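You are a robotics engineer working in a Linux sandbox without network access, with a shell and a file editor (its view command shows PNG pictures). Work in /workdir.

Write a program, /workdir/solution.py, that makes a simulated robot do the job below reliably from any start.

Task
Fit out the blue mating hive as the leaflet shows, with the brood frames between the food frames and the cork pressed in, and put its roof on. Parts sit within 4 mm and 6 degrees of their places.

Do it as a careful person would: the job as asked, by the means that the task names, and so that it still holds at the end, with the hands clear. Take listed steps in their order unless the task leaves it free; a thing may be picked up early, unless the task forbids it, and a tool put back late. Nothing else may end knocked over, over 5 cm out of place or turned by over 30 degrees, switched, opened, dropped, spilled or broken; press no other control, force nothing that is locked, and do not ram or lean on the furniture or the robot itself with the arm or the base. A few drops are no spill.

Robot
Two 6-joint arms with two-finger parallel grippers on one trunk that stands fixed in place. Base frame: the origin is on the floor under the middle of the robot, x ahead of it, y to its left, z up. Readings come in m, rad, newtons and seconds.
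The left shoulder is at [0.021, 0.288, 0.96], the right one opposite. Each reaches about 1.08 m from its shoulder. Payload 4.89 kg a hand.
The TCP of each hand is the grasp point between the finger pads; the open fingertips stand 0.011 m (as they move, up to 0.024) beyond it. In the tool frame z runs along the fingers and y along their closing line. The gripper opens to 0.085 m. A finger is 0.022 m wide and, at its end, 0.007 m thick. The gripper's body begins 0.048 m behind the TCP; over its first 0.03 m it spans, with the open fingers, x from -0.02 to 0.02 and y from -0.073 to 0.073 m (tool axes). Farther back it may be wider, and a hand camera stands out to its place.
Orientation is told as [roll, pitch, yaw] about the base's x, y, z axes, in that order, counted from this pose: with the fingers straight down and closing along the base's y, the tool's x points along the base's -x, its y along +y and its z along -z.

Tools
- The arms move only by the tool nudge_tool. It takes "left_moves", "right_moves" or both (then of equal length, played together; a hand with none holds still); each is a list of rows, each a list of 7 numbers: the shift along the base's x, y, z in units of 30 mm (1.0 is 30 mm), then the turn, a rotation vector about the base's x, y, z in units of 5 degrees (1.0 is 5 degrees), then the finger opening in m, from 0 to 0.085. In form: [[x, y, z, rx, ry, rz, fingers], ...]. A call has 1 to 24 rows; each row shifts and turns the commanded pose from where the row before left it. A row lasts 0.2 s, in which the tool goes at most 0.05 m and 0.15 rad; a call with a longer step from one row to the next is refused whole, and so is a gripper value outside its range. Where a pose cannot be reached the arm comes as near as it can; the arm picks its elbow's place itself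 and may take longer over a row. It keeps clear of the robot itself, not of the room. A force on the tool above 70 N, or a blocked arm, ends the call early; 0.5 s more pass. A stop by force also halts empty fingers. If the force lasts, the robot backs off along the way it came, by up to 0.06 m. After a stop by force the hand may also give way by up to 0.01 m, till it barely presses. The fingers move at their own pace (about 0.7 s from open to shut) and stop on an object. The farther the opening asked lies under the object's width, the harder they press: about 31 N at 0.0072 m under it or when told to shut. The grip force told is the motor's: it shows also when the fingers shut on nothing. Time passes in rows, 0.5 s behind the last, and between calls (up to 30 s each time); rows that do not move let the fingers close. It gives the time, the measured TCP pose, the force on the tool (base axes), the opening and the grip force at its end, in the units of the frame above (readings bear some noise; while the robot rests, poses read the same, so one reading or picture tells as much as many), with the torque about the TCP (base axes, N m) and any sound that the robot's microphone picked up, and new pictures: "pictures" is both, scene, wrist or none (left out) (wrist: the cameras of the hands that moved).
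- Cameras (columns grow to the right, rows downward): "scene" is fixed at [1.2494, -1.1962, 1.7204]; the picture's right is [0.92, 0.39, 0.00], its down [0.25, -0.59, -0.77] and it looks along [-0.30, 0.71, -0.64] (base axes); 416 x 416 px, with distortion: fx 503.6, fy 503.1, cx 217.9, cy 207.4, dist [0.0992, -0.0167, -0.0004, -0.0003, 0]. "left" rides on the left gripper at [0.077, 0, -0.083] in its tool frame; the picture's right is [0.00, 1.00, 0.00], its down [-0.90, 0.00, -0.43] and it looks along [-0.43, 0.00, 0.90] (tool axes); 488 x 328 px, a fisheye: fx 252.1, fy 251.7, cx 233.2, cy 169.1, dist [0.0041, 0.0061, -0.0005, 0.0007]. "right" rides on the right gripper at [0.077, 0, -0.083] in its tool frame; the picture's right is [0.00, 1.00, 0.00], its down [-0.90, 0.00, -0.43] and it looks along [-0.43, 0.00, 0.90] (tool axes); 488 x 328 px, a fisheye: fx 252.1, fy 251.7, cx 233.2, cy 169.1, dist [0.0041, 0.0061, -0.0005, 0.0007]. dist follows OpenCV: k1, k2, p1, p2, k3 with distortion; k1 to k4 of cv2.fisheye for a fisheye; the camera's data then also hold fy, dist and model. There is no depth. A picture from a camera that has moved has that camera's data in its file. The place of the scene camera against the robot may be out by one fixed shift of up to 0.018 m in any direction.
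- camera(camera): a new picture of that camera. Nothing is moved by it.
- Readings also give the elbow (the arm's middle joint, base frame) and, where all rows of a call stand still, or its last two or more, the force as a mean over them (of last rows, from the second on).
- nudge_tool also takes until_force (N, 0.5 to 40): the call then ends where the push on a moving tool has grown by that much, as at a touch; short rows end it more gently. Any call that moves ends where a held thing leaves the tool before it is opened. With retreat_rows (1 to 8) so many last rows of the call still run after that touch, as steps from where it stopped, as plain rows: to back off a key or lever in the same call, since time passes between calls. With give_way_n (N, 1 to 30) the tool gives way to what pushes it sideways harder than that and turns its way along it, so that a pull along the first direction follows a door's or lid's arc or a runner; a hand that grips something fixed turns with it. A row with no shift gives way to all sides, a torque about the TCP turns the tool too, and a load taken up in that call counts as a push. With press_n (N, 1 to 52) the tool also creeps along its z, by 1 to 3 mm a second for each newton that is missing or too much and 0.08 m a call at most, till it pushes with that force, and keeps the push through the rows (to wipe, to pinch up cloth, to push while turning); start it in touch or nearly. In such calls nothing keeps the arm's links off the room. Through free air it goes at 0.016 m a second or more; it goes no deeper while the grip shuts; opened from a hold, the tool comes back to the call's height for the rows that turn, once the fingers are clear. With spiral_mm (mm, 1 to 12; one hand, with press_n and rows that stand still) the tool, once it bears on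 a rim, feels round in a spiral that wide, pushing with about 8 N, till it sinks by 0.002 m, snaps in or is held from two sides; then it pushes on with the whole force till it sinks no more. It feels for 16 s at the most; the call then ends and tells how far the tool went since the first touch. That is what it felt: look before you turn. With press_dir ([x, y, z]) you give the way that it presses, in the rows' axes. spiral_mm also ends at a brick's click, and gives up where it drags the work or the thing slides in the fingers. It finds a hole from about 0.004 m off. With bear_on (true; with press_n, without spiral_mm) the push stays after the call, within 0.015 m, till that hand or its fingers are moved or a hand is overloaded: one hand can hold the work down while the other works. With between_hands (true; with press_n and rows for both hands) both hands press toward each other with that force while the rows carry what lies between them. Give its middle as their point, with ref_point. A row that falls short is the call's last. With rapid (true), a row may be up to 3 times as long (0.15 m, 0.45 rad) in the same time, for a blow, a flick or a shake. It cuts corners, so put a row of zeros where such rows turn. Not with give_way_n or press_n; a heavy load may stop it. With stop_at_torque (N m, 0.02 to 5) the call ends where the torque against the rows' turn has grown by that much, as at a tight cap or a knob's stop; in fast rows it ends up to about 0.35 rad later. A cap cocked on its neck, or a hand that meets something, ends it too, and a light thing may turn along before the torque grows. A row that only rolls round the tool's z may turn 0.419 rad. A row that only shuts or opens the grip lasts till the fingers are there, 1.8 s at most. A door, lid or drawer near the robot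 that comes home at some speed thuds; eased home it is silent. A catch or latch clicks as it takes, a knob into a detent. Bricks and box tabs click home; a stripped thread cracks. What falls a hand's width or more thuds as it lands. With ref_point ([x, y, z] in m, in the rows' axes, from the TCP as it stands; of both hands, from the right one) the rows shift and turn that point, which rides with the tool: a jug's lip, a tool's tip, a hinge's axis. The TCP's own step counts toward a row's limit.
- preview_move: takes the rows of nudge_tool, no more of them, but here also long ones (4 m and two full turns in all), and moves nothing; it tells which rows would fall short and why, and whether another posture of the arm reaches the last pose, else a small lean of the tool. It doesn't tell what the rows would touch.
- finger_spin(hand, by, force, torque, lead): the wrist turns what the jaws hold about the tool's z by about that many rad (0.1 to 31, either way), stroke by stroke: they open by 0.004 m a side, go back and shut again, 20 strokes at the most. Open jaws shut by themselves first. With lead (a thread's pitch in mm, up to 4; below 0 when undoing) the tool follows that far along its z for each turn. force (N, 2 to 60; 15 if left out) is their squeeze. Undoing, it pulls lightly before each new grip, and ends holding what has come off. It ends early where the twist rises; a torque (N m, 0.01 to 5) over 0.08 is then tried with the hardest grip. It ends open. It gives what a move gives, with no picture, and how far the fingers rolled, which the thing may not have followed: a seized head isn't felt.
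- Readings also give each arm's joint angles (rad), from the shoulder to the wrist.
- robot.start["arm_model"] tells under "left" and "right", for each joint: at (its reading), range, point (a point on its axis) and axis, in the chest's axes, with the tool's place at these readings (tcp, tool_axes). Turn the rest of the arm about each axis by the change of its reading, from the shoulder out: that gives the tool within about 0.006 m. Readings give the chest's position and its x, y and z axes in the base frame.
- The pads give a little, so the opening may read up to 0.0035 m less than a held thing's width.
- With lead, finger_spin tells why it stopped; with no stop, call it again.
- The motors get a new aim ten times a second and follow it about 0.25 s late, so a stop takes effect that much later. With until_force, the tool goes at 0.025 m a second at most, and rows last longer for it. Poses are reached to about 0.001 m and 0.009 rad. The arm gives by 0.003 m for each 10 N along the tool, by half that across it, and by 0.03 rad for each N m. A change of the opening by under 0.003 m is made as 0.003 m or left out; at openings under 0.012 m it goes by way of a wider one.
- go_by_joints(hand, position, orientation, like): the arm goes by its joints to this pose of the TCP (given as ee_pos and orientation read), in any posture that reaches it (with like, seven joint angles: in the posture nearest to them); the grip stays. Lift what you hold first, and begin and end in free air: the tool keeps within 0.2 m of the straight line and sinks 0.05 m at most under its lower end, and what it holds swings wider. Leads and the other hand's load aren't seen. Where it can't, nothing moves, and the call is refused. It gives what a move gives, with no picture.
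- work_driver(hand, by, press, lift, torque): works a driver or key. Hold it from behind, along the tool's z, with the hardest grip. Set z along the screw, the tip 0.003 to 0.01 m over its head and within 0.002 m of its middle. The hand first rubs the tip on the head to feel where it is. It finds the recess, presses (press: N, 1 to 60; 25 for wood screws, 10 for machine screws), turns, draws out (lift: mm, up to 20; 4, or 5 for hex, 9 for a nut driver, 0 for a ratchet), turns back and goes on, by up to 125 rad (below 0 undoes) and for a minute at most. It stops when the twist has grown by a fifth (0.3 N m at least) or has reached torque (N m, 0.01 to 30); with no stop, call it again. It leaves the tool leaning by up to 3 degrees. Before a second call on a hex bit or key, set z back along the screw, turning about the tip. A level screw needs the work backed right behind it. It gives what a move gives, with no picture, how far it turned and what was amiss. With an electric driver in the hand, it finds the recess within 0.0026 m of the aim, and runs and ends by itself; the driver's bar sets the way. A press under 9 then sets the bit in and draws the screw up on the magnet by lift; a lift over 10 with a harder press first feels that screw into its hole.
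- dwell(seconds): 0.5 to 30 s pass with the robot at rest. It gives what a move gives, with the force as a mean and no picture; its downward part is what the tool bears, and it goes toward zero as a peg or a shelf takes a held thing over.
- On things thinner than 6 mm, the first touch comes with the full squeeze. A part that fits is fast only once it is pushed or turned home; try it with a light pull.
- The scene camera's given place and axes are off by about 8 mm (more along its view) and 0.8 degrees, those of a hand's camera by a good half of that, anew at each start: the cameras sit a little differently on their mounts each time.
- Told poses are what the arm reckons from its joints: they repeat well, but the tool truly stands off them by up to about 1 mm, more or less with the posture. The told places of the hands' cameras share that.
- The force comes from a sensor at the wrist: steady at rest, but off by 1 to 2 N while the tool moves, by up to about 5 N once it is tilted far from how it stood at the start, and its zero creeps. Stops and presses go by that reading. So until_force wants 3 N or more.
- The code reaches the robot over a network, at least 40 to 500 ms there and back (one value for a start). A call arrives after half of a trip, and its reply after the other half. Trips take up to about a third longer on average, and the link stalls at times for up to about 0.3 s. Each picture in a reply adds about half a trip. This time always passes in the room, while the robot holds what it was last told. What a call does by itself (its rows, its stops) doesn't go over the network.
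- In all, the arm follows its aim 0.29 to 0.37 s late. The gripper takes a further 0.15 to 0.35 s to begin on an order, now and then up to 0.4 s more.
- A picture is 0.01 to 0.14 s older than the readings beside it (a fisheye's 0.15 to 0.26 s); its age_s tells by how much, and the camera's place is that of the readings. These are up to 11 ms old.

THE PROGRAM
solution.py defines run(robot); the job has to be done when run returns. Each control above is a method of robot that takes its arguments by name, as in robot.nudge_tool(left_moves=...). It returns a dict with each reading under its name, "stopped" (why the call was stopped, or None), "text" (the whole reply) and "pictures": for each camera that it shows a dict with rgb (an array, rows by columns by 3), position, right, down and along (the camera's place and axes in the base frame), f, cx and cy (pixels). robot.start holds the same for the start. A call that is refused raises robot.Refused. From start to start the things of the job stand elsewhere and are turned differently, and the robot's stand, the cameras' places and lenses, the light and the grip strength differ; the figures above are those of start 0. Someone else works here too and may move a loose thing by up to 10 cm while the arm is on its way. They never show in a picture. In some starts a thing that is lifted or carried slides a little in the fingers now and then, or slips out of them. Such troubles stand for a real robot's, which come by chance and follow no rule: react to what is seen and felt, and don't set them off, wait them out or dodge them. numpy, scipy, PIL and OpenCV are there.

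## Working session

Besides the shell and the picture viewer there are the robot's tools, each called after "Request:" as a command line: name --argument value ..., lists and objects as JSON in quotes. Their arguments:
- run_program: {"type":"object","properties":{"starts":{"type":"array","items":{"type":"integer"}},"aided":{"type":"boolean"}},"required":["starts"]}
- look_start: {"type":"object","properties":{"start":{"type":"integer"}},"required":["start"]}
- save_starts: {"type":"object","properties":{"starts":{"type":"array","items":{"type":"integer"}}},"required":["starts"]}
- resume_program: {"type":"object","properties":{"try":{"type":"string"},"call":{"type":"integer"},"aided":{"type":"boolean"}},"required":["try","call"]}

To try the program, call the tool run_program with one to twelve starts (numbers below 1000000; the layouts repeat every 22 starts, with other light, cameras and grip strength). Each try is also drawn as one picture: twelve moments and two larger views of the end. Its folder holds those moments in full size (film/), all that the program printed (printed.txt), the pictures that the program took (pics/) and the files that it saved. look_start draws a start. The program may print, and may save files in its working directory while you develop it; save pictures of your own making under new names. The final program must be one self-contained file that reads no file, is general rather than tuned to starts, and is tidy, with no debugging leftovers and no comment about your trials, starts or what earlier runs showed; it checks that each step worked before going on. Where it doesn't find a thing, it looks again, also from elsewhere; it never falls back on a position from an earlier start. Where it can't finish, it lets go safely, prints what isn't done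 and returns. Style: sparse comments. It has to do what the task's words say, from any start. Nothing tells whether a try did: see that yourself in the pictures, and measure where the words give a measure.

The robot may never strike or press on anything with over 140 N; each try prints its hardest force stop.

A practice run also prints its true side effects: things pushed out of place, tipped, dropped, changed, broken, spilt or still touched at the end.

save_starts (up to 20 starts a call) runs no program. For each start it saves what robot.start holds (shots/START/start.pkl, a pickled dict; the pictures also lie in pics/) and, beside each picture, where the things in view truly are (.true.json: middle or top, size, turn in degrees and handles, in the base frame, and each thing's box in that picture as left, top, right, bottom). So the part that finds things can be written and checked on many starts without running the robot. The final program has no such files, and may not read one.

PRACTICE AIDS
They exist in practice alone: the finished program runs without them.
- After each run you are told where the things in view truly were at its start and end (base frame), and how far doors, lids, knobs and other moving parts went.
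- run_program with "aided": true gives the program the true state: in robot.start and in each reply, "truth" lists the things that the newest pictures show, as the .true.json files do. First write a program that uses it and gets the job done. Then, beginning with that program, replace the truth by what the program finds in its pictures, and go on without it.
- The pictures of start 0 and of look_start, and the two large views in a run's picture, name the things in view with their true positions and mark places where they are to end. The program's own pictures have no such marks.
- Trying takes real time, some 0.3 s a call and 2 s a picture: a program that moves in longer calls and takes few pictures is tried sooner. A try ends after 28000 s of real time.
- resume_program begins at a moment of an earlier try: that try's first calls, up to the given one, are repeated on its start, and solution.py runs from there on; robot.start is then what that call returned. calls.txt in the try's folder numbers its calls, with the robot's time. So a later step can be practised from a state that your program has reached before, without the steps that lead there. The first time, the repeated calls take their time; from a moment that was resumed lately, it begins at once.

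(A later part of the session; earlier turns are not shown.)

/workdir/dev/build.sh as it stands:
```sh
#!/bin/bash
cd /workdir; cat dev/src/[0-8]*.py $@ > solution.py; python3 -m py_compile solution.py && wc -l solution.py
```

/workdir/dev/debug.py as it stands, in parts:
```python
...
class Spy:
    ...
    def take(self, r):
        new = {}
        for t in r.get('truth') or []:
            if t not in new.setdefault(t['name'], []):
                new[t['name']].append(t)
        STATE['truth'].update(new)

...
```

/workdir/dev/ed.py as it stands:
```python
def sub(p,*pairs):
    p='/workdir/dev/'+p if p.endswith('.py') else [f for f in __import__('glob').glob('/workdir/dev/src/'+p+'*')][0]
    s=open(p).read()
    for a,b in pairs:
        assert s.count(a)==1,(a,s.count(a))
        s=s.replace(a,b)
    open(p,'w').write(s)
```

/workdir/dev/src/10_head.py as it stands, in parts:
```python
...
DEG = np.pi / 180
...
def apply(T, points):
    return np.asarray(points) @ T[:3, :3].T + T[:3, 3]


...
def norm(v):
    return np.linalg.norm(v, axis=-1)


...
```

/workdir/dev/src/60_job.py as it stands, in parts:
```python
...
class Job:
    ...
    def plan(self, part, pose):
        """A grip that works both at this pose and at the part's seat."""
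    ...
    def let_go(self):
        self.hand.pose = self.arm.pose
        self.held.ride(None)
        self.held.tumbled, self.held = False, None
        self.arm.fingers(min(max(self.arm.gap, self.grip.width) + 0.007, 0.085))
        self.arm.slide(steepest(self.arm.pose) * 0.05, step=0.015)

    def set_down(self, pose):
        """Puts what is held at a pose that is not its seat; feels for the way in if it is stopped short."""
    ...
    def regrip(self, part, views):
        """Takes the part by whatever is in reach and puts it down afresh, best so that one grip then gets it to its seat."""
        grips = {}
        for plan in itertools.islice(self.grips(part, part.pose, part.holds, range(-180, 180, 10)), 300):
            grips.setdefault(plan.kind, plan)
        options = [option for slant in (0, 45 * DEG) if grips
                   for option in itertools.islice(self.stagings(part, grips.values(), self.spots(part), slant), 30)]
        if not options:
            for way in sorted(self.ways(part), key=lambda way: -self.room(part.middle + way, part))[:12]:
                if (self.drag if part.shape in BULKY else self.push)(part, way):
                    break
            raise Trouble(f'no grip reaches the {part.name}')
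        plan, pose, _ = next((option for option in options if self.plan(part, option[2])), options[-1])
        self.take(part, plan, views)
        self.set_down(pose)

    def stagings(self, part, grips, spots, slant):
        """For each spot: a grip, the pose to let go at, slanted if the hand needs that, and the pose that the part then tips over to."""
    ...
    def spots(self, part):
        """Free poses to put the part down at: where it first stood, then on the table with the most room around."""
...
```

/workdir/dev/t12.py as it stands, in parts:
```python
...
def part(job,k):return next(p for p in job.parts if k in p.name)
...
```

```bash
cd /workdir; sed -n 245,475p dev/src/60_job.py
```

```text
        places = []
        for near in [part] * (part.local is not None) + [self.rack, self.hive]:
            sides = [near.pose @ turn(z=k * np.pi / 2) for k in range(4)]
            views = self.look_from(*self.outlooks(part) if near is part else
                                   (self.viewpoint(apply(P, [-0.13, 0, 0]), yaw_of(P), 0.35, -15 * DEG) for P in sides))
            if norm((near.middle - self.rack.middle)[:2]) < 0.15:
                self.follow(self.rack, views)
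            rated = self.rummage(part, views, near.middle, 0.2 if near is part else 0.35)
            fresh = (pose for score, pose, _ in rated if score > self.GLIMPSED
                     and all(norm(apply(pose, part.shape.middle) - place) > 0.03 for place in places))
            for pose in itertools.islice(fresh, 2):
                places.append(apply(pose, part.shape.middle))
                yield pose

    def find(self, part, doubt=False):
        """Looks till the part is seen; if it is not where it was, then from all sides. Gives the pictures that show it."""
        views = [] if part.local is None or doubt else self.look_from(*self.outlooks(part)[:1])
        if views and self.refit(part, views, self.FOUND):
            return views
        found = [(0, None, None, None)]
        for part.pose in self.leads(part):
            views = self.look_from(*self.outlooks(part))
            found += [(*rated, views) for rated in self.rummage(part, views, part.middle, 0.03)]
            if best(found)[0] > self.FOUND:
                break
        score, pose, tumbled, views = best(found)
        if score < self.GLIMPSED:
            raise Hopeless(f'the {part.name} was not found')
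        part.pose, part.tumbled = pose, tumbled
        return views

    # -------- planning a grip

    def clear(self, T, opening, things):
        """Whether there is room for the hand and the wrist at the pose."""
        body = Thing('hand', gripper(round(opening / MM), camera=True), T)
        wrist, _ = self.arm.wrist_joints(T)
        if body.corners[:, 2].min() < TABLE + 0.5 * MM or wrist[:, 2].min() < TABLE + 0.07:
            return False
        return all(body.clearance(thing) > 0.8 * MM and thing.distance(wrist).min() > 0.065 for thing in things)

    def passable(self, T, load=None):
        return self.arm.reaches(T, shift(*steepest(T) * 0.02) @ T, self.raised(T, load))

    def way_out(self, T, opening, things, part=None):
        """A shift from the pose after which the hand, with the part or without, can go straight up; None if there is none."""
        load = apply(inv(T), part.corners) if part else None
        if not (self.passable(T, load) and self.clear(T, opening, things)):
            return None
        edges = apply(part.pose, part.shape.edges[::2, :3]) if part else np.empty((0, 3))
        outside = {thing: edges[thing.distance(edges) > MM] for thing in things if part}
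        for length, angle in [(0.03, 0), *itertools.product((0.06, 0.12), (30, -30, 55, -55, 80, -80))]:
            way = apply(turn(*T[:3, 1] * angle * DEG), steepest(T) * length)
            path = [shift(*way * k) for k in (0.25, 0.5, 0.75)] + [shift(*way + UP * z) for z in np.arange(0, 0.12, 0.018)]
            if (not angle or self.passable(shift(*way) @ T, load)) and all(
                    self.clear(step @ T, opening, things + [part] * bool(part))
                    and all((thing.distance(apply(step, points)) > -0.002).all() for thing, points in outside.items()) for step in path):
                return way
        return None

    def suits(self, part, plan, pose, opening):
        """Whether the hand, with this grip, can bring the part straight down to the pose."""
        T = pose @ plan.grasp
        return (tilt_of(T @ DOWN) < 62 * DEG and self.passable(T, apply(inv(plan.grasp), part.shape.corners))
                and all(self.clear(shift(*steepest(T) * d) @ T, opening, self.others(part)) for d in (0, 0.015, 0.04, 0.07)))

    def grips(self, part, pose, holds, leans):
        """The grips that can take the part at this pose, the most upright first."""
        roll = self.arm.posture(self.arm.pose)[1]
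        options = []
        for hold, lean in itertools.product(holds, leans):
            aim = mm(*hold.point) @ hand(hold.yaw * DEG, lean * DEG)
            pick = pose @ aim
            if tilt_of(pick @ DOWN) < 55 * DEG and abs(pick[2, 1]) < 0.7 and self.arm.reaches(pick, spare=-0.02):
                cost = hold.cost + np.hypot(tilt_of(pick @ DOWN) / DEG, lean) * 1.4 + 0.3 * abs(self.arm.posture(pick)[1] - roll)
                cost += 60 * abs(pick[2, 1]) + 20 * norm((part.base.pose @ part.seat @ aim @ self.camera - self.hive.pose)[:2, 3])
                if part.shape in (LID, HOLDER, CORK):
                    eye = (pick @ self.camera)[:3, 3] + UP * 0.045
                    cost += 60 * sum(t.hides(eye, part.at(pose).corners[::5]).mean() for t in (self.rack, self.hive))
                kind = hold, round(lean / 20)
                options.append((cost + 12 * part.tried[kind], hold, kind, aim))
        for (room, aside), (_, hold, kind, aim) in itertools.product(self.ROOMS, sorted(options, key=first)):
            width, there = hold.width * MM, part.at(pose)
            for depth in range(hold.depth, -2, -2):
                grasp = aim @ mm(aside, 0, depth) @ shift(z=-fingertip(width))
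                if self.clear(pose @ grasp, width + 0.004, [there]):
                    way = self.way_out(pose @ grasp, width + room * MM, self.others(part), there)
                    if way is not None:
                        yield Plan(grasp, width, width + room * MM, kind, way)

    def plan(self, part, pose):
        """A grip that works both at this pose and at the part's seat."""
        for plan in self.grips(part, pose, [hold for hold in part.holds if hold.cost < 100], self.LEANS):
            for seat in part.seats():
                entry = part.base.pose @ part.entry(seat)
                above = self.lifted(entry @ plan.grasp, apply(inv(plan.grasp), part.shape.corners))
                if (part.shape is SLIDE or self.arm.reaches(above)) and self.suits(part, plan, entry, plan.width + 0.004):
                    return plan._replace(seat=seat)
        return None

    # -------- taking and letting go

    def lower(self, distance, step=0.0015):
        """Gently down, till something stops the hand."""
        self.arm.slide(-UP * distance, step=step, until_force=4)

    def reach_in(self, T, way, skim):
        """Goes to the pose against its way out; tells whether it got there. To skim is to feel for the floor and stay just over it."""
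        for _ in range(2):
            self.arm.move(shift(*way) @ T, until_force=self.BUMP)
        self.arm.slide((T - self.arm.pose)[:3, 3], step=0.003, until_force=4)
        if self.arm.stopped and norm((T - self.arm.pose)[:3, 3]) > 0.004:
            return False
        if skim:
            self.lower(0.008)
            self.arm.slide(UP * 0.002)
        return True

    def holding(self, plan):
        return abs(self.arm.gap - plan.width) < 0.004 and self.arm.gap > MM

    def take(self, part, plan, views):
        """Has a close look and grips. A part that is hard to see from close by is taken if it is found there twice."""
        before = part.pose
        part.tried[plan.kind] += 1
        self.travel(shift(*plan.way + UP * 0.015) @ before @ plan.grasp, grip=plan.opening, look=True)
        close = self.view()
        twice = self.doubted is not None and norm((self.doubted - before)[:3, 3]) < 0.003
        if not (self.refit(part, [close]) or twice) or norm((part.pose - before)[:2, 3]) > 0.008:
            self.doubted = before
            raise Trouble(f'the {part.name} is no longer where it was')
        self.refit(part, [*views, close])
        target = part.pose @ plan.grasp
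        if there := self.reach_in(target, plan.way, skim=np.ptp(part.corners[:, 2]) < 0.012):
            self.arm.fingers(max(0.0, plan.width - 0.012))
        if not (there and self.holding(plan)):
            self.arm.fingers(plan.opening)
            self.arm.move(shift(*plan.way) @ target, until_force=self.BUMP)
            raise Trouble(f'the {part.name} was not gripped')
        self.hand.pose, self.source = self.arm.pose, part.pose
        part.home = part.pose if part.home is None else part.home
        part.ride(self.hand)
        part.local, part.level, self.held, self.grip = inv(plan.grasp), None, part, plan
        self.arm.slide(plan.way, step=0.01)

    def check_hold(self, view):
        """Measures how the part sits between the fingers, which leave it free to slide and to swing."""
        part, plan = self.held, self.grip
        if not self.holding(plan):
            raise Trouble(f'the {part.name} left the fingers')
        pivot = plan.grasp @ shift(z=fingertip(plan.width) - 0.005)
        pads, units = self.hand.pose @ inv(plan.grasp) @ pivot, np.repeat([MM, DEG], 3)
        slack = (1.5, 1, 1.2, 0.3, 0.3, 0.01) if part.shape.round else (1.5, 1, 1.2, 1, 0.8, 0.7)
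        others = self.others(part)
        before = (departure(inv(pads) @ part.pose @ pivot) / units)[::2]

        def outline(pose):
            traced = trace(view, part.at(pose), others, 2)
            return 1 + (traced.outline.sum() if traced else 0)

        def rated(x, z, swing):
            found = fit(part.at(pads @ mm(x, 0, z) @ turn(y=swing * DEG) @ inv(pivot)), [view], others, slack, pivot=pivot)
            x, y, z, twist, swing, _ = departure(inv(pads) @ found.pose @ pivot) / units
            slid = min(((x - before[0]) / 4) ** 2 + ((z - before[1]) / 3) ** 2, 0.5 + (x / 4) ** 2 + (z / 3) ** 2)
            likely = (1 - 0.15 * min(1, slid)) * (1 - 0.45 * min(1, (swing / 10) ** 2))
            likely *= np.exp(-(y / 4) ** 2 - (twist / 6) ** 2) * min(1, 1.2 * outline(found.pose) / outline(pads @ inv(pivot)))
            return likely * agreement(found, [view], others), found.pose

        starts = [before, (0, 0, 0), (2.5, 0, 0), (-2.5, 0, 0)]
        starts += [(*pads[2, :3:2] * -sink, 0) for sink in (-3, 4, 8)] + [(0, 0, 5), (0, 0, -5)] * (not part.shape.round)
        score, pose = best(rated(*start) for start in starts)
        if part.tumbled and score < 1.1 * self.FOUND and not part.shape.round:
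            starts = itertools.product((-6, -2, 2, 6), (-2, 2, 6, 10), range(-72, 73, 8))
            score, pose = best([(score, pose), *(rated(*start) for start in starts)])
        if score > self.GLIMPSED:
            part.pose = shift(*self.hand.pose[:3, 0] * part.bevel) @ pose

    def let_go(self):
        self.hand.pose = self.arm.pose
        self.held.ride(None)
        self.held.tumbled, self.held = False, None
        self.arm.fingers(min(max(self.arm.gap, self.grip.width) + 0.007, 0.085))
        self.arm.slide(steepest(self.arm.pose) * 0.05, step=0.015)

    def set_down(self, pose):
        """Puts what is held at a pose that is not its seat; feels for the way in if it is stopped short."""
        part = self.held
        self.travel(self.raised(pose @ inv(part.local)), look=True)
        self.check_hold(self.view())
        T = pose @ inv(part.local)
        self.arm.move(self.raised(T))
        for aside in self.DITHER[:9]:
            if any(aside):
                self.arm.slide(UP * 0.005)
                self.trim(shift(*pose[:2, :2] @ aside * MM, self.arm.pose[2, 3] - T[2, 3]) @ T)
            self.lower(self.arm.pose[2, 3] - T[2, 3] + 0.01, step=0.003)
            if self.arm.pose[2, 3] - T[2, 3] < 0.004:
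                break
        self.let_go()

    def free_hand(self):
        """What is still held goes back to where it was taken from; what has fallen is to be looked for below."""
        part = self.held
        if part:
            self.arm.send([], hold=5)
            if self.holding(self.grip):
                grip = self.grip._replace(grasp=inv(part.local))
                poses = itertools.chain([self.source], self.spots(part))
                return self.set_down(next((pose for _, pose, _ in self.stagings(part, [grip], poses, 45 * DEG)), self.source))
            self.let_go()
            part.pose = part.shape.resting(part.pose, TABLE)

    # -------- making a part easier to take

    def awkwardness(self, part, pose):
        """Grows with the lean that the hand needs, and most if no grip gets the part to its seat."""
        plan = self.plan(part, pose)
        return 2 if plan is None else max(0, tilt_of(plan.grasp @ DOWN) - 36 * DEG)

    def pull_in(self, part):
        """Slides a bulky part that lies flat to where it is easier to take, if there is such a place."""
        if part.shape not in BULKY or tilt_of(part.pose) > 15 * DEG or part.corners[:, 2].min() > TABLE + 0.015:
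            return False
        if (now := self.awkwardness(part, part.pose)) < 0.3:
            return False
        rated = [(self.awkwardness(part, shift(*way * 0.7) @ part.pose), way) for way in self.ways(part)]
        return any(self.drag(part, way) for then, way in sorted(rated, key=first) if then < now - 0.1)

    def regrip(self, part, views):
        """Takes the part by whatever is in reach and puts it down afresh, best so that one grip then gets it to its seat."""
        grips = {}
```

```bash
cd /workdir; cat dev/src/10_head.py dev/src/40_arm.py dev/src/50_parts.py dev/debug.py
```

```text
"""Fits out the blue mating hive in the leaflet's order, with the right arm and its hand camera."""
import collections
import contextlib
import copy
import functools
import itertools
import operator

import cv2
import numpy as np
from scipy.spatial import ConvexHull
from scipy.spatial.transform import Rotation

MM = 0.001
DEG = np.pi / 180
TABLE = 0.745
UP = np.array([0.0, 0.0, 1.0])
first = operator.itemgetter(0)


# ---------------------------------------------------------------- poses (4 x 4 matrices)

def shift(x=0.0, y=0.0, z=0.0):
    T = np.eye(4)
    T[:3, 3] = x, y, z
    return T


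def mm(x=0.0, y=0.0, z=0.0):
    return shift(x * MM, y * MM, z * MM)


def turn(x=0.0, y=0.0, z=0.0):
    T = np.eye(4)
    T[:3, :3] = Rotation.from_rotvec([x, y, z]).as_matrix()
    return T


def inv(T):
    U = np.eye(4)
    U[:3, :3] = T[:3, :3].T
    U[:3, 3] = -T[:3, :3].T @ T[:3, 3]
    return U


def apply(T, points):
    return np.asarray(points) @ T[:3, :3].T + T[:3, 3]


def rotvec(T):
    return Rotation.from_matrix(T[:3, :3]).as_rotvec()


def yaw_of(T):
    return np.arctan2(T[1, 0] - T[0, 1], T[0, 0] + T[1, 1])


def tilt_of(T):
    return np.arccos(np.clip(T[2, 2], -1, 1))


def wrap(angle):
    return (angle + np.pi) % (2 * np.pi) - np.pi


def norm(v):
    return np.linalg.norm(v, axis=-1)


def unit(v):
    return v / np.maximum(norm(v), 1e-12)[..., None]


def upright(T, z=TABLE):
    return shift(*T[:2, 3], z) @ turn(z=yaw_of(T))


DOWN = turn(y=np.pi)
FLAT = [shift(z=TABLE)]


def hand(yaw=0.0, lean=0.0):
    """Fingers down, closing along y turned by yaw; a lean swings their tips away from the camera."""
    return turn(z=yaw) @ turn(y=-lean) @ DOWN


class Trouble(Exception):
    """A step did not go as meant, and may be tried again."""


class Hopeless(Exception):
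    """Nothing is left to try."""


# ---------------------------------------------------------------- the arm

class Arm:
    ROLL_LIMIT = 170 * DEG
    SPARE = 0.005

    def __init__(self, robot, side):
        self.robot, self.side = robot, side
        model = robot.start['arm_model'][side]
        point, axis = np.array(model['point']), np.array(model['axis'])
        tcp, tool_z = np.array(model['tcp']), np.array(model['tool_axes'][2])
        self.base = point[0] + robot.start['chest position']
        self.offset = (point[5] - point[0]) @ axis[1]
        self.upper = norm(np.cross(point[3] - point[1], axis[1]))
        self.fore = norm(np.cross(point[4] - point[3], axis[1]))
        self.wrist = abs((point[6] - point[5]) @ axis[5])
        self.tool = (tcp - point[5]) @ tool_z
        self.grip = 0.085
        self.read(robot.start)

    def read(self, reply):
        self.reply = reply
        self.pose = shift(*reply[self.side + '_ee_pos'])
        self.pose[:3, :3] = Rotation.from_euler('xyz', reply[self.side + '_orientation']).as_matrix() @ DOWN[:3, :3]
        self.gap = reply[self.side + '_finger_gap']
        self.force = np.array(reply.get(self.side + '_mean force', reply[self.side + '_force']))
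        self.stopped = reply['stopped']

    def wrist_joints(self, T):
        """The middles of the wrist's housings at a tool pose, from the hand inward, and the arm's bearing."""
        last = T[:3, 3] - self.tool * T[:3, 2]
        w = last - self.base
        bearing = np.arctan2(w[1], w[0]) - np.arcsin(np.clip(self.offset / norm(w[:2]), -1, 1))
        side = np.array([-np.sin(bearing), np.cos(bearing), 0])
        middle = last - self.wrist * unit(np.cross(T[:3, 2], side))
        return np.array([last, middle, middle - self.offset * side]), bearing

    def posture(self, T):
        """Spare reach, the wrist's roll and the arm's bearing at a tool pose."""
        (last, middle, inner), bearing = self.wrist_joints(T)
        roll = np.arctan2(np.cross(middle - last, T[:3, 0]) @ T[:3, 2], (middle - last) @ T[:3, 0])
        return self.upper + self.fore - norm(inner - self.base), roll, bearing

    def reaches(self, *poses, spare=SPARE):
        for T in poses:
            left, roll, _ = self.posture(T)
            cramped = T[0, 3] < 0.25 or norm((self.wrist_joints(T)[0][2] - self.base)[:2]) < 0.2
            if left <= spare or abs(roll) > self.ROLL_LIMIT or cramped:
                return False
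        return True

    def outward(self, point):
        return unit((point - self.base) * [1, 1, 0])

    def drawn_in(self, T):
        """The pose moved toward the shoulder as far as it takes to reach it."""
        inward = -self.outward(T[:3, 3])
        while (spare := self.posture(T)[0]) < self.SPARE:
            T = shift(*inward * (self.SPARE - spare + MM)) @ T
        return T

    def heading(self, T):
        """A pose as position, yaw counted within the wrist's range, and swing."""
        _, roll, bearing = self.posture(T)
        yaw = bearing - roll + wrap(yaw_of(T @ DOWN) - bearing + roll)
        return np.r_[T[:3, 3], yaw, rotvec(turn(z=-yaw) @ T @ DOWN)[:2]]

    def line(self, A, B, step=0.04):
        a, b = self.heading(A), self.heading(B)
        n = max(1, int(np.ceil(max(norm(b[:3] - a[:3]) / step, norm(b[3:] - a[3:]) / 0.13))))
        states = [a + (b - a) * k / n for k in range(1, n + 1)]
        return [shift(*s[:3]) @ turn(z=s[3]) @ turn(s[4], s[5]) @ DOWN for s in states]

    def send(self, steps, hold=0, look=False, **options):
        """Plays (shift, rotation vector) steps; stops at the first call that is cut short."""
        rows = [[*map(float, d / 0.03), *map(float, w / (5 * DEG)), float(self.grip)] for d, w in steps]
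        rows += [[0.0] * 6 + [float(self.grip)]] * max(hold, 2 * look)
        for i in range(0, len(rows), 24):
            if look and i + 24 >= len(rows):
                options['pictures'] = 'wrist'
            self.read(self.robot.nudge_tool(**{self.side + '_moves': rows[i:i + 24]}, **options))
            if 'left the tool' in (self.stopped or ''):
                raise Trouble('it slipped out of the fingers')
            if self.stopped:
                break

    def move(self, *poses, grip=None, step=0.04, **options):
        if grip is not None:
            self.grip = grip
        path = [self.pose]
        for T in poses:
            path += self.line(path[-1], T, step)
        self.send([(B[:3, 3] - A[:3, 3], rotvec(B @ inv(A))) for A, B in zip(path, path[1:])], **options)

    def slide(self, d, step=0.02, **options):
        """A straight shift of the commanded pose."""
        n = max(1, int(np.ceil(norm(d) / step)))
        self.send([(np.asarray(d) / n, np.zeros(3))] * n, **options)

    def fingers(self, grip, **options):
        self.grip = grip
        self.send([], hold=4, **options)


# ---------------------------------------------------------------- the parts

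# point: where to grip (mm); yaw: the closing line's turn from the part's y (degrees); width: the part's width there;
# depth: how far the fingertips go beyond the point; cost: how much less it is liked, counted in degrees of lean.
Hold = collections.namedtuple('Hold', 'point yaw width depth cost', defaults=[0])
Plan = collections.namedtuple('Plan', 'grasp width opening kind way seat', defaults=[None])


class Part(Thing):
    """A part with its seat on a base.

    mouth: the height (mm) for the last look before it goes in. leeway: how high (mm) it may stop and still be in.
    turns: the ways round that it fits. rests: how it can lie on a table. sway: how far (degrees) it may stand askew.
    bevel: how much farther (mm) from the camera its rounded edges make it look in the hand.
    """

    def __init__(self, name, shape, base, seat, holds, mouth, leeway=3, turns=(0, 180), rests=(np.eye(4),), sway=1, bevel=0):
        super().__init__(name, shape)
        self.base, self.seat, self.holds, self.rests, self.sway = base, seat, holds, rests, sway
        self.mouth, self.leeway, self.bevel = mouth * MM, leeway * MM, bevel * MM
        self.tolerance = max(4.5, leeway) * MM
        self.spins = [turn(z=angle * DEG) for angle in (range(0, 360, 15) if shape.round else turns)]
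        self.home, self.tumbled, self.tried = None, False, collections.Counter()

    def seats(self):
        return [self.seat @ spin for spin in self.spins]

    def entry(self, seat):
        """Where the part is let go. The slide goes part way into its guides, leaning off the wall."""
        return seat @ mm(0, 1, 24) @ turn(x=4 * DEG) if self.shape is SLIDE else seat

    def nearest_seat(self):
        """The way to sit that is most like its present pose, in the base frame."""
        pose = inv(self.base.pose) @ self.pose
        seats = [self.seat @ turn(z=yaw_of(pose))] if self.shape.round else self.seats()
        return self.base.pose @ min(seats, key=lambda seat: norm(rotvec(inv(seat) @ pose)))

    def miss(self):
        """How far its worst corner is from where it belongs."""
        return norm(self.corners - apply(self.nearest_seat(), self.shape.corners)).max()


def kit(hive):
    """The parts in the leaflet's order. The hive's entrance is at its -y side."""
    def either_way(point, yaw, *rest):
        return [Hold(point, yaw, *rest), Hold(point, yaw + 180, *rest)]

    def all_round(point, *rest):
        return [Hold(point, yaw, *rest) for yaw in range(0, 360, 15)]

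    def spare(points, yaw, width, depth):
        return [hold for point in points for hold in either_way(point, yaw, width, depth, 100)]

    def frame(name, shape, x, handle=12, bar=20, body=16):
        holds = either_way((0, 0, 17), 0, 30, 7) + either_way((0, 0, 17), 90, handle, 6, 80)
        holds += spare([(0, y, 5) for y in (-55, -32, 32, 55)], 90, bar, 8) + spare([(0, -44, -40), (0, 44, -40), (0, 0, -71)], 90, body, 12)
        return Part(name, shape, hive, mm(x, 0, LEDGE), holds, mouth=37, rests=[turn(y=s * np.pi / 2) for s in BOTH], bevel=0.6)

    slide_holds = [Hold((0, -7, 59), 90, 28, 6), Hold((0, -7, 59), 270, 28, 6, 40), *either_way((0, -7, 52), 90, 28, 0, 60)]
    slide_holds += spare([(0, 0, 58), (-14, 0, 25), (14, 0, 25), (0, 0, 8)], 0, 4, 8)
    feeder_holds = either_way((17.5, 0, 1), 90, 3, 8) + either_way((-17.5, 0, 1), 90, 3, 8)
    feeder_holds += spare([(0, -51, 3), (0, 51, 3)], 0, 16, 4) + spare([(0, y, z) for y in (-36, 0, 36) for z in (-52, -2)], 90, 38, 8)
    lid_holds = either_way((0, 0, 11), 0, 26, 6) + either_way((0, 0, 11), 90, 12, 6, 30) + spare([(0, y, -2) for y in (-36, 0, 36)], 90, 38, 8)
    feeder = Part('feeder', FEEDER, hive, mm(-69.6, 0, LEDGE), feeder_holds, mouth=37)
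    cover = Part('inner cover', COVER, hive, mm(0, 0, RIM), either_way((0, 0, 14), 0, 14, 5) + either_way((0, 0, 14), 90, 44, 5, 8),
                 mouth=12, leeway=2, turns=(0,), sway=2, bevel=0.6)
    return [
        Part('entrance slide', SLIDE, hive, mm(0, -68.6, 10), slide_holds, mouth=14, leeway=5, turns=(0,),
             rests=[np.eye(4), turn(x=-np.pi / 2)]),
        feeder,
        Part('feeder lid', LID, feeder, mm(0, 0, 8), lid_holds, mouth=14, sway=8),
        frame('queen excluder', EXCLUDER, -42.8, handle=8, bar=8, body=4),
        frame('first brood frame', BROOD, 10.2),
        frame('second brood frame', BROOD, 41.2),
        frame('first food frame', FOOD, -20.8),
        frame('second food frame', FOOD, 72.1),
        cover,
        Part('queen cell holder', HOLDER, cover, mm(56.2, 32, 7), all_round((0, 0, 6), 20, 4) + all_round((0, 0, -12), 11, 4, 100),
             mouth=28, leeway=5, rests=[np.eye(4), turn(y=74 * DEG)], bevel=0.6),
        Part('cork', CORK, cover, mm(-60, 0, 7), all_round((0, 0, 6), 30, 4) + all_round((0, 0, -10), 20, 8, 100),
             mouth=15, leeway=5.5, rests=[np.eye(4), turn(y=53 * DEG)]),
        Part('roof', ROOF, cover, mm(0, 0, -10), either_way((0, 0, 48), 0, 14, 7) + either_way((0, 0, 48), 90, 58, 7, 8),
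             mouth=30, leeway=8, sway=2),
    ]


# ================================================================ DEBUG HOOKS
import pickle, sys, time, traceback
np.set_printoptions(precision=1, suppress=True, linewidth=200)
LOG = open('log.txt', 'w')
STATE = {'calls': 0, 'truth': {}, 'dumps': [], 'job': None}
TRUE = {HIVE: 'hive body', FEEDER: 'frame feeder', EXCLUDER: 'queen excluder', FOOD: 'food frame', BROOD: 'brood frame', LID: 'feeder lid',
        SLIDE: 'entrance slide', COVER: 'inner cover', HOLDER: 'queen cell holder', ROOF: 'hive roof', CORK: 'vent cork', RACK: 'frame rack', LOADED_RACK: 'frame rack'}


def log(*a):
    print(f"[{STATE['calls']}]", *a, file=LOG, flush=True)


def vs_truth(t):
    if t.local is None:
        return 'unknown'
    c = (t.shape.corners.max(0) + t.shape.corners.min(0)) / 2
    p = apply(t.pose, c)
    s = f"at {np.round(p * 1000).astype(int)} yaw {yaw_of(t.pose) / DEG:.1f} tilt {tilt_of(t.pose) / DEG:.1f}"
    cands = [x for x in STATE['truth'].get(TRUE.get(t.shape), [])]
    if cands:
        x = min(cands, key=lambda x: norm(p - x['centre']))
        s += f" | err {(p - x['centre']) * 1000} dyaw {(yaw_of(t.pose) / DEG - x['yaw'] + 90) % 180 - 90:.1f} truetilt {x['tilt']}"
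    return s


class Spy:
    def __init__(self, robot):
        self.robot, self.start, self.Refused = robot, robot.start, robot.Refused
        self.take(robot.start)

    def take(self, r):
        new = {}
        for t in r.get('truth') or []:
            if t not in new.setdefault(t['name'], []):
                new[t['name']].append(t)
        STATE['truth'].update(new)

    def __getattr__(self, name):
        def call(**k):
            r = getattr(self.robot, name)(**k)
            STATE['calls'] += 1
            self.take(r)
            STATE['npic'] = STATE.get('npic', 0) + ('right' in (r.get('pictures') or {}))
            if k.get('press_n'):
                log('   press', np.array(r['right_force']), np.array(r['right_ee_pos']) * 1000, r['text'][:150].split('time_s')[0].strip())
            if r['stopped'] and 'force on the tool change' not in r['stopped'] or 'short' in r['text'] or 'sound' in r['text'].lower():
                log('   !', str(r['stopped'])[:60].replace('(right hand): the force on the tool changed', 'touch'), np.array(r['right_force']), np.array(r['right_ee_pos']) * 1000, [l for l in r['text'].split('\n') if 'short' in l or 'sound' in l.lower()])
            return r
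        return call


def dump(tag):
    job = STATE['job']
    STATE['dumps'].append(dict(tag=tag, npic=STATE.get('npic', 0), call=STATE['calls'], mount=job.mount.copy(), gap=job.arm.gap, tool=job.arm.pose, held=job.held and job.held.name, grip=job.grip and tuple(job.grip._replace(kind=None)),
                               poses={t.name: t.pose for t in job.others()}, truth=dict(STATE['truth'])))


_rated_fits = rated_fits


def rated_fits(*a, **k):
    r = _rated_fits(*a, **k)
    STATE['score'] = best(r)[0]
    return r


INJECT = {}
SKIP = False
SEED = 0
_send, _place = Arm.send, Job.place


def place(self):
    name = self.held.name
    if name not in STATE.setdefault('carried', []) and STATE['rng'].random() < max([p for k, p in INJECT.items() if k in name], default=0):
        STATE['armed'] = True
    STATE['carried'].append(name)
    _place(self)


def send(self, steps, **k):
    if STATE.get('armed') and len(steps) > 4:
        STATE['armed'] = False
        n = int(STATE['rng'].integers(1, len(steps)))
        grip = self.grip
        _send(self, steps[:max(n - 3, 0)])
        self.grip = self.gap + 0.012
        try:
            _send(self, steps[max(n - 3, 0):n + 1], hold=2)
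        except Trouble:
            pass
        self.grip = grip
        log('INJECT', n, len(steps), self.pose[:3, 3] * 1000)
        raise Trouble('it slipped out of the fingers')
    _send(self, steps, **k)


Arm.send, Job.place = send, place


def hook(name, after):
    if not hasattr(Job, name):
        return
    f = getattr(Job, name)

    def g(self, *a, **k):
        t0 = time.process_time()
        try:
            r = f(self, *a, **k)
        except (Trouble, Hopeless) as e:
            if name in ('attempt', 'free_hand', 'install', 'survey') or name == 'find' and a[0] is self.anchor:
                log(name, type(e).__name__.upper(), e)
                dump('trouble')
            raise
        after(self, r, time.process_time() - t0, *a, **k)
        return r
    setattr(Job, name, g)


def seen(tag):
    def after(self, r, dt, thing, *a, **k):
        log(f"  {tag} {thing.name} {bool(r)} score {STATE.get('score', 0):.2f}", vs_truth(thing))
        dump(f'{tag} {thing.name}')
    return after


def after_hold(self, r, dt, view):
    d = departure(self.held.local @ self.grip.grasp)
    log(f"  hold score {agreement(self.held, [view], self.others(self.held)):.2f} gap {self.arm.gap * 1000:.1f} slip {d[:3] / MM} {d[3:] / DEG} {dt:.1f}s", vs_truth(self.held))
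    dump('hold ' + self.held.name)


def after_plan(self, r, dt, part, pose):
    if norm((pose - part.pose)[:3, 3]) > 1e-4:
        STATE['spent'] = STATE.get('spent', 0) + dt
    elif r is None:
        log('  plan NONE', part.name, f'{dt:.1f}s')
    else:
        log('  plan', part.name, f"w {r.width * 1000:.0f} grasp yaw {yaw_of(r.grasp @ DOWN) / DEG:.0f} lean {tilt_of(r.grasp @ DOWN) / DEG:.0f} tip {apply(r.grasp, [0, 0, fingertip(r.width)]) * 1000} seat yaw {yaw_of(r.seat) / DEG:.0f} way {r.way * 1000} {dt:.1f}s")


def after_lower(self, r, dt, *a, **k):
    p = self.held
    if p:
        d = inv(p.base.pose) @ self.arm.pose @ p.local
        log(f"  lower stopped {bool(self.arm.stopped)} part-seat {(d - p.seat)[:3, 3] * 1000} force {self.arm.force}")


hook('match', seen('match'))
hook('check_hold', after_hold)
hook('plan', after_plan)
hook('lower', after_lower)
hook('calibrate', lambda self, r, dt: log('mount', departure(self.mount) * [1000, 1000, 1000, 57, 57, 57], vs_truth(self.hive)))
hook('seated', lambda self, r, dt, part: log('SEATED' if r else 'NOT SEATED', part.name, round(part.miss() * 1000, 1), (inv(part.base.pose) @ part.pose - part.seat)[:3, 3] * 1000))
hook('take', lambda self, r, dt, part, *a: log('fetched', part.name, True, f'gap {self.arm.gap * 1000:.1f}'))
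hook('drag', lambda self, r, dt, part, way: log('dragged' if r else 'no drag', part.name, way * 1000))
hook('push', lambda self, r, dt, part, way: r and log('pushed', part.name, way * 1000))
hook('regrip', lambda self, r, dt, part, views: log('regripped', part.name, f'{dt:.1f}s'))
hook('rummage', lambda self, r, dt, part, views, c, radius: (log(f'  rummage {part.name} r{radius} n{len(views)} {dt:.0f}s', *[f'\n[{STATE["calls"]}]     {s:.2f} {t} ' + vs_truth(part.at(P)) for s, P, t in r[:2]]), dump('rummage ' + part.name)))
hook('attempt', lambda *a, **k: None)
hook('survey', lambda *a: None)
hook('find', lambda self, r, dt, part, *a: len(r) > 1 and (log('found', part.name, part.tumbled, vs_truth(part)), dump('found ' + part.name)))
hook('set_down', lambda self, r, dt, pose: log('set down', pose[:3, 3] * 1000))
hook('press', lambda self, r, dt, part: log('pressed', part.name, r))
hook('touch', lambda self, r, dt, T: log('touch', round(r * 1000, 1)))
hook('install', lambda *a: None)
hook('free_hand', lambda self, r, dt: None)
hook('__init__', lambda self, r, dt, robot: STATE.update(job=self))
_run = run


_install = Job.install


def install(self, part):
    try:
        _install(self, part)
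    except Hopeless as e:
        if not SKIP:
            raise
        print('SKIPPED', e)
        try:
            self.free_hand()
        except Trouble:
            pass


Job.install = install


def run(robot):
    STATE['rng'] = np.random.default_rng(int(np.asarray(robot.start['pictures']['scene']['rgb']).sum()) + SEED)
    try:
        _run(Spy(robot))
    except Exception:
        log(traceback.format_exc())
        print('EXC', sys.exc_info()[1])
    log('cpu', time.process_time())
    pickle.dump(STATE['dumps'], open('dumps.pkl', 'wb'))
```

```bash
cd /workdir; sed -n 238,260p dev/src/60_job.py; cat dev/src/30_vision.py
```

```text
                    area[other.hides(eye, points)] = 0
                spin = abs(self.arm.posture(T)[1] - self.arm.posture(self.arm.pose)[1])
                rated.append((area.sum() * (1 - 0.04 * spin), T))
        return [T for _, T in sorted(rated, key=first, reverse=True)]

    def leads(self, part):
        """Poses that the part seems to have, from pictures of its last place and then of the table all round."""
        places = []
        for near in [part] * (part.local is not None) + [self.rack, self.hive]:
            sides = [near.pose @ turn(z=k * np.pi / 2) for k in range(4)]
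            views = self.look_from(*self.outlooks(part) if near is part else
                                   (self.viewpoint(apply(P, [-0.13, 0, 0]), yaw_of(P), 0.35, -15 * DEG) for P in sides))
            if norm((near.middle - self.rack.middle)[:2]) < 0.15:
                self.follow(self.rack, views)
            rated = self.rummage(part, views, near.middle, 0.2 if near is part else 0.35)
            fresh = (pose for score, pose, _ in rated if score > self.GLIMPSED
                     and all(norm(apply(pose, part.shape.middle) - place) > 0.03 for place in places))
            for pose in itertools.islice(fresh, 2):
                places.append(apply(pose, part.shape.middle))
                yield pose

    def find(self, part, doubt=False):
        """Looks till the part is seen; if it is not where it was, then from all sides. Gives the pictures that show it."""


# ---------------------------------------------------------------- seeing

def fingertip(gap):
    """How far the fingertips stand beyond the TCP."""
    return np.sqrt(0.05715 ** 2 - (gap / 2 - 0.005) ** 2) - 0.0325


@functools.cache
def gripper(gap_mm, camera=False):
    """The hand in the tool frame."""
    half, tip = gap_mm / 2, fingertip(gap_mm * MM) / MM
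    solids = [block(40, 80, -95, -48, 'grey'), block(76, 80, -200, -95, 'grey')]
    solids += [box(60, 100, -22, 22, -115, -78, 'grey')] * camera
    for s in BOTH:
        solids += [block(22, 7, tip - 7, tip, 'grey', y=s * (half + 3.5)),
                   block(22, 13, tip - 37, tip - 7, 'grey', y=s * (half + 6.5)),
                   block(28, 34, tip - 62, tip - 37, 'grey', y=s * (half + 14)),
                   block(38, half + 30, -90, tip - 62, 'grey', y=s * (half / 2 + 28))]
    return Shape(solids, pitch=4)


class Thing:
    """A shape at a pose. It moves along with what it rides on. Its level is its height if it is known to sit flat."""

    def __init__(self, name, shape, pose=None, level=None):
        self.name, self.shape, self.local, self.level, self.carrier = name, shape, pose, level, None

    @property
    def pose(self):
        return self.carrier.pose @ self.local if self.carrier else self.local

    @pose.setter
    def pose(self, T):
        self.local = inv(self.carrier.pose) @ T if self.carrier else T

    @property
    def corners(self):
        return apply(self.pose, self.shape.corners)

    @property
    def middle(self):
        return apply(self.pose, self.shape.middle)

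    def ride(self, carrier):
        pose, self.carrier = self.pose, carrier
        self.pose = pose

    def at(self, pose):
        return Thing(self.name, self.shape, pose)

    def hides(self, eye, points):
        local = inv(self.pose)
        return self.shape.hides(apply(local, eye), apply(local, points))

    def distance(self, points):
        return self.shape.distance(apply(inv(self.pose), points))

    def clearance(self, other):
        """The gap between the two, exact enough when it is small."""
        a, b = self.corners, other.corners
        apart = np.maximum(a.min(0) - b.max(0), b.min(0) - a.max(0)).max()
        if apart > 0.02:
            return apart
        T = inv(other.pose) @ self.pose
        return min(other.shape.gap(apply(T, self.shape.edges[:, :3])), self.shape.gap(apply(inv(T), other.shape.edges[:, :3])))


class View:
    """A picture. The mount, which may be shared and changed, corrects the camera's told place."""

    def __init__(self, picture, mount=None, hands=()):
        self.rgb = np.asarray(picture['rgb'], np.float32)
        self.lens = picture
        self.told = shift(*picture['position'])
        self.told[:3, :3] = Rotation.from_matrix(np.transpose([picture[k] for k in ('right', 'down', 'along')])).as_matrix()
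        self.mount = np.eye(4) if mount is None else mount
        self.hands = list(hands)
        hue, saturation, value = cv2.split(cv2.cvtColor(cv2.GaussianBlur(self.rgb, (0, 0), 0.6), cv2.COLOR_RGB2HSV))
        glare = np.clip((value - 195) / 45, 0, 1)
        likeness = []
        for h0, h1, s0, s1, pales in COLOURS.values():
            h1, s0 = h1 + 22 * pales * glare, s0 * (1 - 0.55 * pales * glare)
            off_hue = np.maximum(abs((hue - (h0 + h1) / 2 + 180) % 360 - 180) - (h1 - h0) / 2, 0)
            off_saturation = np.maximum(np.maximum(s0 - saturation, saturation - s1), 0)
            likeness.append(np.exp(-(off_hue / (3 + 0.12 * (h1 - h0))) ** 2 - (off_saturation / 0.08) ** 2))
        dark, blown = (80 - value) / 70, (np.median(self.rgb, -1) - 225) / 35
        self.likeness = np.maximum(likeness, np.clip(np.maximum(dark, blown), 0, 0.6)).astype(np.float32)

    @property
    def pose(self):
        return self.told @ self.mount

    def moved(self, T):
        """The same camera and hand after a motion, to foresee what it will show."""
        view = copy.copy(self)
        view.told, view.hands = T @ self.told, [thing.at(T @ thing.pose) for thing in self.hands]
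        return view

    def project(self, points):
        x, y, z = np.moveaxis(apply(inv(self.pose), points), -1, 0)
        k = self.lens['dist']
        if self.lens['model'] == 'fisheye':
            r = np.hypot(x, y) + 1e-12
            t = np.arctan2(r, z)
            s = t * np.polyval([*k[::-1], 1], t * t) / r
            u, v = x * s, y * s
        else:
            x, y = x / z, y / z
            r2 = np.minimum(x * x + y * y, 1)
            s = np.polyval([k[4], k[1], k[0], 1], r2)
            u = x * s + 2 * k[2] * x * y + k[3] * (r2 + 2 * x * x)
            v = y * s + 2 * k[3] * x * y + k[2] * (r2 + 2 * y * y)
        return np.stack([self.lens['f'] * u + self.lens['cx'], self.lens['fy'] * v + self.lens['cy']], -1).astype(np.float32)

    def shows(self, points, owner=None, others=()):
        """Which points of the owner are in sight. What they merely touch does not hide them."""
        uv = self.project(points)
        seen = ((uv > 3) & (uv < np.array(self.rgb.shape[1::-1]) - 4)).all(-1)
        seen &= norm(uv - [self.lens['cx'], self.lens['cy']]) < 1.02 * self.lens['f']
        eye = self.pose[:3, 3]
        rays = unit(points - eye)
        for thing in [*self.hands, *others, *[owner] * bool(owner)]:
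            corners = thing.corners
            middle = corners.mean(0)
            near = seen & (norm(np.cross(middle - eye, rays)) < norm(corners - middle).max())
            seen[near] = ~thing.hides(eye, (points - rays * 0.003 * (thing in others))[near])
        return seen

    def like(self, uv, codes, rise=1.0):
        """How well the pixels match the colours with these codes. A face that does not look up may be tinged."""
        col, row = (np.clip(np.rint(uv[..., i]).astype(int), 0, self.rgb.shape[1 - i] - 1) for i in (0, 1))
        return np.maximum(self.likeness[codes.astype(int), row, col], 0.35 * (1 - np.clip(rise, 0, 1)))


Trace = collections.namedtuple('Trace', 'place strength share points pull outline')


def sample(image, uv):
    return cv2.remap(image, uv, None, cv2.INTER_LINEAR, borderMode=cv2.BORDER_REPLICATE)


def trace(view, thing, others, reach):
    """For each visible edge point: the steps in the picture across it, and its pixels per metre across it."""
    E, R, eye = thing.shape.edges, thing.pose[:3, :3], view.pose[:3, 3]
    points = apply(thing.pose, E[:, :3])
    along, n, m = (E[:, i:i + 3] @ R.T for i in (3, 6, 9))
    ray = unit(points - eye)
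    front = np.stack([(n * ray).sum(1), (m * ray).sum(1)]) < 0
    outline = front[0] != front[1]
    keep = (outline | front[0] & ((n * m).sum(1) < 0.7)) & (norm(np.cross(along, ray)) > 0.25)
    keep[keep] = view.shows(points[keep], thing, others)
    if not keep.any():
        return None
    points, outline, codes = points[keep], outline[keep, None], E[keep, 12, None]
    across = unit(np.cross(along, ray))[keep]
    across *= np.where((across * (n + m)[keep]).sum(1) < 0, -1, 1)[:, None]
    pixel = norm(points - eye)[:, None] / view.lens['f']
    offsets = np.arange(-reach - 2, reach + 2.1, 0.5)
    line = points[:, None] + (across * pixel)[:, None] * offsets[:, None]
    aside = (unit(np.cross(ray[keep], across)) * pixel)[:, None]
    uv = view.project(line)
    colour = (sample(view.rgb, uv) + sample(view.rgb, view.project(line + aside))
              + sample(view.rgb, view.project(line - aside))) / 3
    slope = norm(colour[:, 2:] - colour[:, :-2]) / (colour[:, 1:-1].mean(-1) + 60)
    before, here, after = slope[:, 2:-4], slope[:, 3:-3], slope[:, 4:-2]
    inner = view.like(uv[:, :-8], codes, np.where(front[0], n[:, 2], m[:, 2])[keep, None])
    outer = view.like(uv[:, 8:], codes)
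    match = np.where(outline, (0.2 + 0.8 * inner) * (1 - 0.4 * outer), 0.1 + 0.3 * (inner + outer))
    strength = ((here >= before) & (here > after)) * here ** 2 / (here ** 2 + 0.08 ** 2) * match
    place = offsets[4:-4] + 0.25 * np.clip((after - before) / np.maximum(2 * here - before - after, 1e-6), -1, 1)
    share = np.minimum(thing.shape.pitch * norm(np.cross(along, ray))[keep, None] / pixel / 4, 1)
    return Trace(place, strength, share, points, across / pixel, outline[:, 0])


def leverage(traced, frame):
    """How small shifts and turns in the frame's axes move the traced edges."""
    return np.c_[traced.pull @ frame[:3, :3], np.cross(traced.points - frame[:3, 3], traced.pull) @ frame[:3, :3]]


def nudge(delta):
    return shift(*delta[:3]) @ turn(*delta[3:])


def departure(T):
    return np.r_[T[:3, 3], rotvec(T)]


def fit(thing, views, others, slack, reaches=(6, 4, 3, 2), pivot=None, calibrate=False):
    """Lays the thing's edges on those in the pictures; slack is its doubt in mm and degrees, in the base's or the pivot's axes."""
    found = thing.at(thing.pose)
    if pivot is None:
        pivot = inv(thing.pose) @ shift(*thing.pose[:3, 3])
    doubt = np.r_[slack, [4, 4, 8, 0.5, 0.5, 0.5] if calibrate else [1e-3] * 6] * np.tile(np.repeat([MM, DEG], 3), 2)
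    for reach in reaches:
        rows = [(t.place, t.strength, t.share, np.c_[leverage(t, found.pose @ pivot), -leverage(t, view.pose)])
                for view in views if (t := trace(view, found, others, reach))]
        if not rows:
            break
        place, strength, share, slopes = map(np.concatenate, zip(*rows))
        gone = np.r_[departure(inv(thing.pose @ pivot) @ found.pose @ pivot), departure(views[0].mount) * calibrate]
        delta = np.zeros(12)
        for width in np.geomspace(reach / 2, max(0.6, reach / 6), 8):
            weight = strength * np.exp(-0.5 * ((place - (slopes @ delta)[:, None]) / width) ** 2)
            weight *= share / (weight.sum(1, keepdims=True) + 0.3) / (2 * width) ** 2
            delta = np.linalg.solve(slopes.T * weight.sum(1) @ slopes + np.diag(doubt ** -2),
                                    slopes.T @ (weight * place).sum(1) - gone / doubt ** 2)
        found.pose = found.pose @ pivot @ nudge(delta[:6]) @ inv(pivot)
        if calibrate:
            views[0].mount[:] = views[0].mount @ nudge(delta[6:])
    return found


def agreement(thing, views, others=()):
    """How well the pictures bear out the thing's outline and colour, from 0 to 1."""
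    edge, face, facing = [], [], 0
    for view in views:
        if t := trace(view, thing, others, 2):
            edge += list((t.strength * np.exp(-0.5 * (t.place / 1.2) ** 2)).max(1)[t.outline])
        skin = thing.shape.skin
        points, normals = apply(thing.pose, skin[:, :3]), skin[:, 3:6] @ thing.pose[:3, :3].T
        seen = (normals * unit(view.pose[:3, 3] - points)).sum(1) > 0.2
        facing += seen.sum()
        seen[seen] = view.shows(points[seen], thing, others)
        face += list(view.like(view.project(points[seen]), skin[seen, 6], normals[seen, 2]))
    return np.mean(edge) * np.mean(face) * min(1, 8 * len(face) / facing) if edge and face else 0.0


def search(shape, rests, views, others, centre, radius, count=4):
    """Likely poses near the centre for a shape that lies as in one of the rests, from its look from above."""
    rests = [shift(*-apply(rest, shape.middle)[:2]) @ rest for rest in rests]
    extent = max(norm(apply(rest, shape.corners)[:, :2]).max() for rest in rests)
    cell = np.clip(extent / 15, 2 * MM, 6 * MM)
    n, pad = int(radius / cell), int(extent / cell) + 2
    axis = np.arange(-n - pad, n + pad + 1) * cell
    ground = np.stack(np.meshgrid(axis + centre[0], axis + centre[1], indexing='ij'), -1)

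    @functools.cache
    def layer(level):
        points = np.dstack([ground, np.full(ground.shape[:2], level * cell)])
        coarse = points[::4, ::4]
        seen = [cv2.resize(view.shows(coarse.reshape(-1, 3), None, others).reshape(coarse.shape[:2]).astype(np.float32),
                           points.shape[:2]) > 0.99 for view in views]
        return [view.project(points) for view in views], np.array(seen)

    def blend(maps, seen):
        return (((np.array(maps) * seen).sum(0) + 0.02) / (seen.sum(0) + 0.1)).astype(np.float32)

    @functools.cache
    def colour_map(level, code):
        places, seen = layer(level)
        return blend([view.like(uv, np.array(code)) for view, uv in zip(views, places)], seen)

    @functools.cache
    def step_map(level, eighth):
        places, seen = layer(level)
        d = 1.3 * np.array([-np.sin(eighth * np.pi / 8), np.cos(eighth * np.pi / 8)])
        maps = []
        for view, uv in zip(views, places):
            flat = cv2.GaussianBlur(sample(view.rgb, uv), (0, 0), 0.6)
            a, b = (cv2.warpAffine(flat, np.array([[1, 0, s * d[1]], [0, 1, s * d[0]]]), flat.shape[:2]) for s in BOTH)
            step = norm(a - b) / (flat.mean(-1) + 60)
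            maps.append(step ** 2 / (step ** 2 + 0.25 ** 2))
        return blend(maps, seen)

    def gather(source, points, kinds):
        total = 0
        for (i, j), z, kind in zip(np.rint(points[:, :2] / cell).astype(int) + pad, points[:, 2], kinds):
            total = total + source(round(z / cell), kind)[i:i + 2 * n + 1, j:j + 2 * n + 1]
        return total / len(points)

    found = []
    for rest in rests:
        up = rest[2, :3]
        skin, edges = shape.from_above(up)
        turns = 72 if not shape.round else 1 if abs(up[2]) > 0.99 else 24
        poses = [turn(z=2 * np.pi * k / turns) @ rest for k in range(turns)]
        scores = []
        for T in poses:
            along = edges[:, 3:6] @ T[:3, :3].T
            eighths = np.rint(np.arctan2(along[:, 1], along[:, 0]) * 8 / np.pi).astype(int) % 8
            scores.append(gather(colour_map, apply(T, skin[:, :3]), skin[:, 6]) * gather(step_map, apply(T, edges[:, :3]), eighths))
        scores = np.array(scores)
        for _ in range(count):
            k, i, j = np.unravel_index(scores.argmax(), scores.shape)
            found.append((scores[k, i, j], shift(*ground[i + pad, j + pad]) @ poses[k]))
            scores[np.arange(k - 4, k + 5) % turns, max(i - 4, 0):i + 5, max(j - 4, 0):j + 5] = 0
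    return [pose for _, pose in sorted(found, key=first, reverse=True)]


def rated_fits(thing, poses, views, others, slack, **options):
    """The agreement and the pose of each fit that begins at one of these poses and is not on a twin of the thing."""
    twins = [other.middle for other in others if other.shape is thing.shape]
    fits = [fit(thing.at(pose), views, others, slack, **options) for pose in poses]
    return [(agreement(found, views, others), found.pose) for found in fits
            if all(norm(found.middle - twin) > 0.012 for twin in twins)]


def best(rated):
    return max(rated, key=first, default=(0, None))
```

```bash
cd /workdir; cp -r dev/src dev/old/src_029b; python3 - <<'EOF'
import sys
sys.path.insert(0,'/workdir/dev')
from ed import sub
sub('60',
("""        places = []
        for near in [part]""","""        given = []
        for near in [part]"""),
("""            fresh = (pose for score, pose, _ in rated if score > self.GLIMPSED
                     and all(norm(apply(pose, part.shape.middle) - place) > 0.03 for place in places))
            for pose in itertools.islice(fresh, 2):
                places.append(apply(pose, part.shape.middle))
                yield pose
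""","""            fresh = ((score, pose) for score, pose, _ in rated if score > self.GLIMPSED
                     and all(score > 1.2 * then or norm(apply(pose, part.shape.middle) - place) > 0.03 for then, place in given))
            for score, pose in itertools.islice(fresh, 2):
                given.append((score, apply(pose, part.shape.middle)))
                yield pose
"""),
("""    def set_down(self, pose):
        \"\"\"Puts what is held at a pose that is not its seat; feels for the way in if it is stopped short.\"\"\"
""","""    def set_down(self, pose, rest):
        \"\"\"Lets go of the part at a pose from which it comes to rest; feels for the way in if it is stopped short.\"\"\"
"""),
("""                break
        self.let_go()

    def free_hand""","""                break
        self.let_go()
        part.pose = rest

    def free_hand"""),
("""                poses = itertools.chain([self.source], self.spots(part))
                return self.set_down(next((pose for _, pose, _ in self.stagings(part, [grip], poses, 45 * DEG)), self.source))
""","""                options = self.stagings(part, [grip], itertools.chain([self.source], self.spots(part)), 45 * DEG)
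                return self.set_down(*next(options, (grip, self.source, self.source))[1:])
"""),
("""        plan, pose, _ = next((option for option in options if self.plan(part, option[2])), options[-1])
        self.take(part, plan, views)
        self.set_down(pose)
""","""        plan, pose, rest = next((option for option in options if self.plan(part, option[2])), options[-1])
        self.take(part, plan, views)
        self.set_down(pose, rest)
"""))
sub('30',
("""        total = 0
        for (i, j), z, kind in zip(np.rint(points[:, :2] / cell).astype(int) + pad, points[:, 2], kinds):
            total = total + source(round(z / cell), kind)[i:i + 2 * n + 1, j:j + 2 * n + 1]
        return total / len(points)
""","""        total = np.zeros((2 * n + 1, 2 * n + 1), np.float32)
        for (i, j, level), kind in zip(np.rint(points / cell).astype(int).tolist(), kinds.tolist()):
            total += source(level, kind)[pad + i:pad + i + len(total), pad + j:pad + j + len(total)]
        return total / len(points)
"""))
EOF
sed -i "s/hook('set_down', lambda self, r, dt, pose: /hook('set_down', lambda self, r, dt, pose, rest: /" dev/debug.py; dev/build.sh dev/debug.py; nproc; free -g | head -2
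```

```text
1664 solution.py
2
               total        used        free      shared  buff/cache   available
Mem:               3           0           3           0           0           3
```

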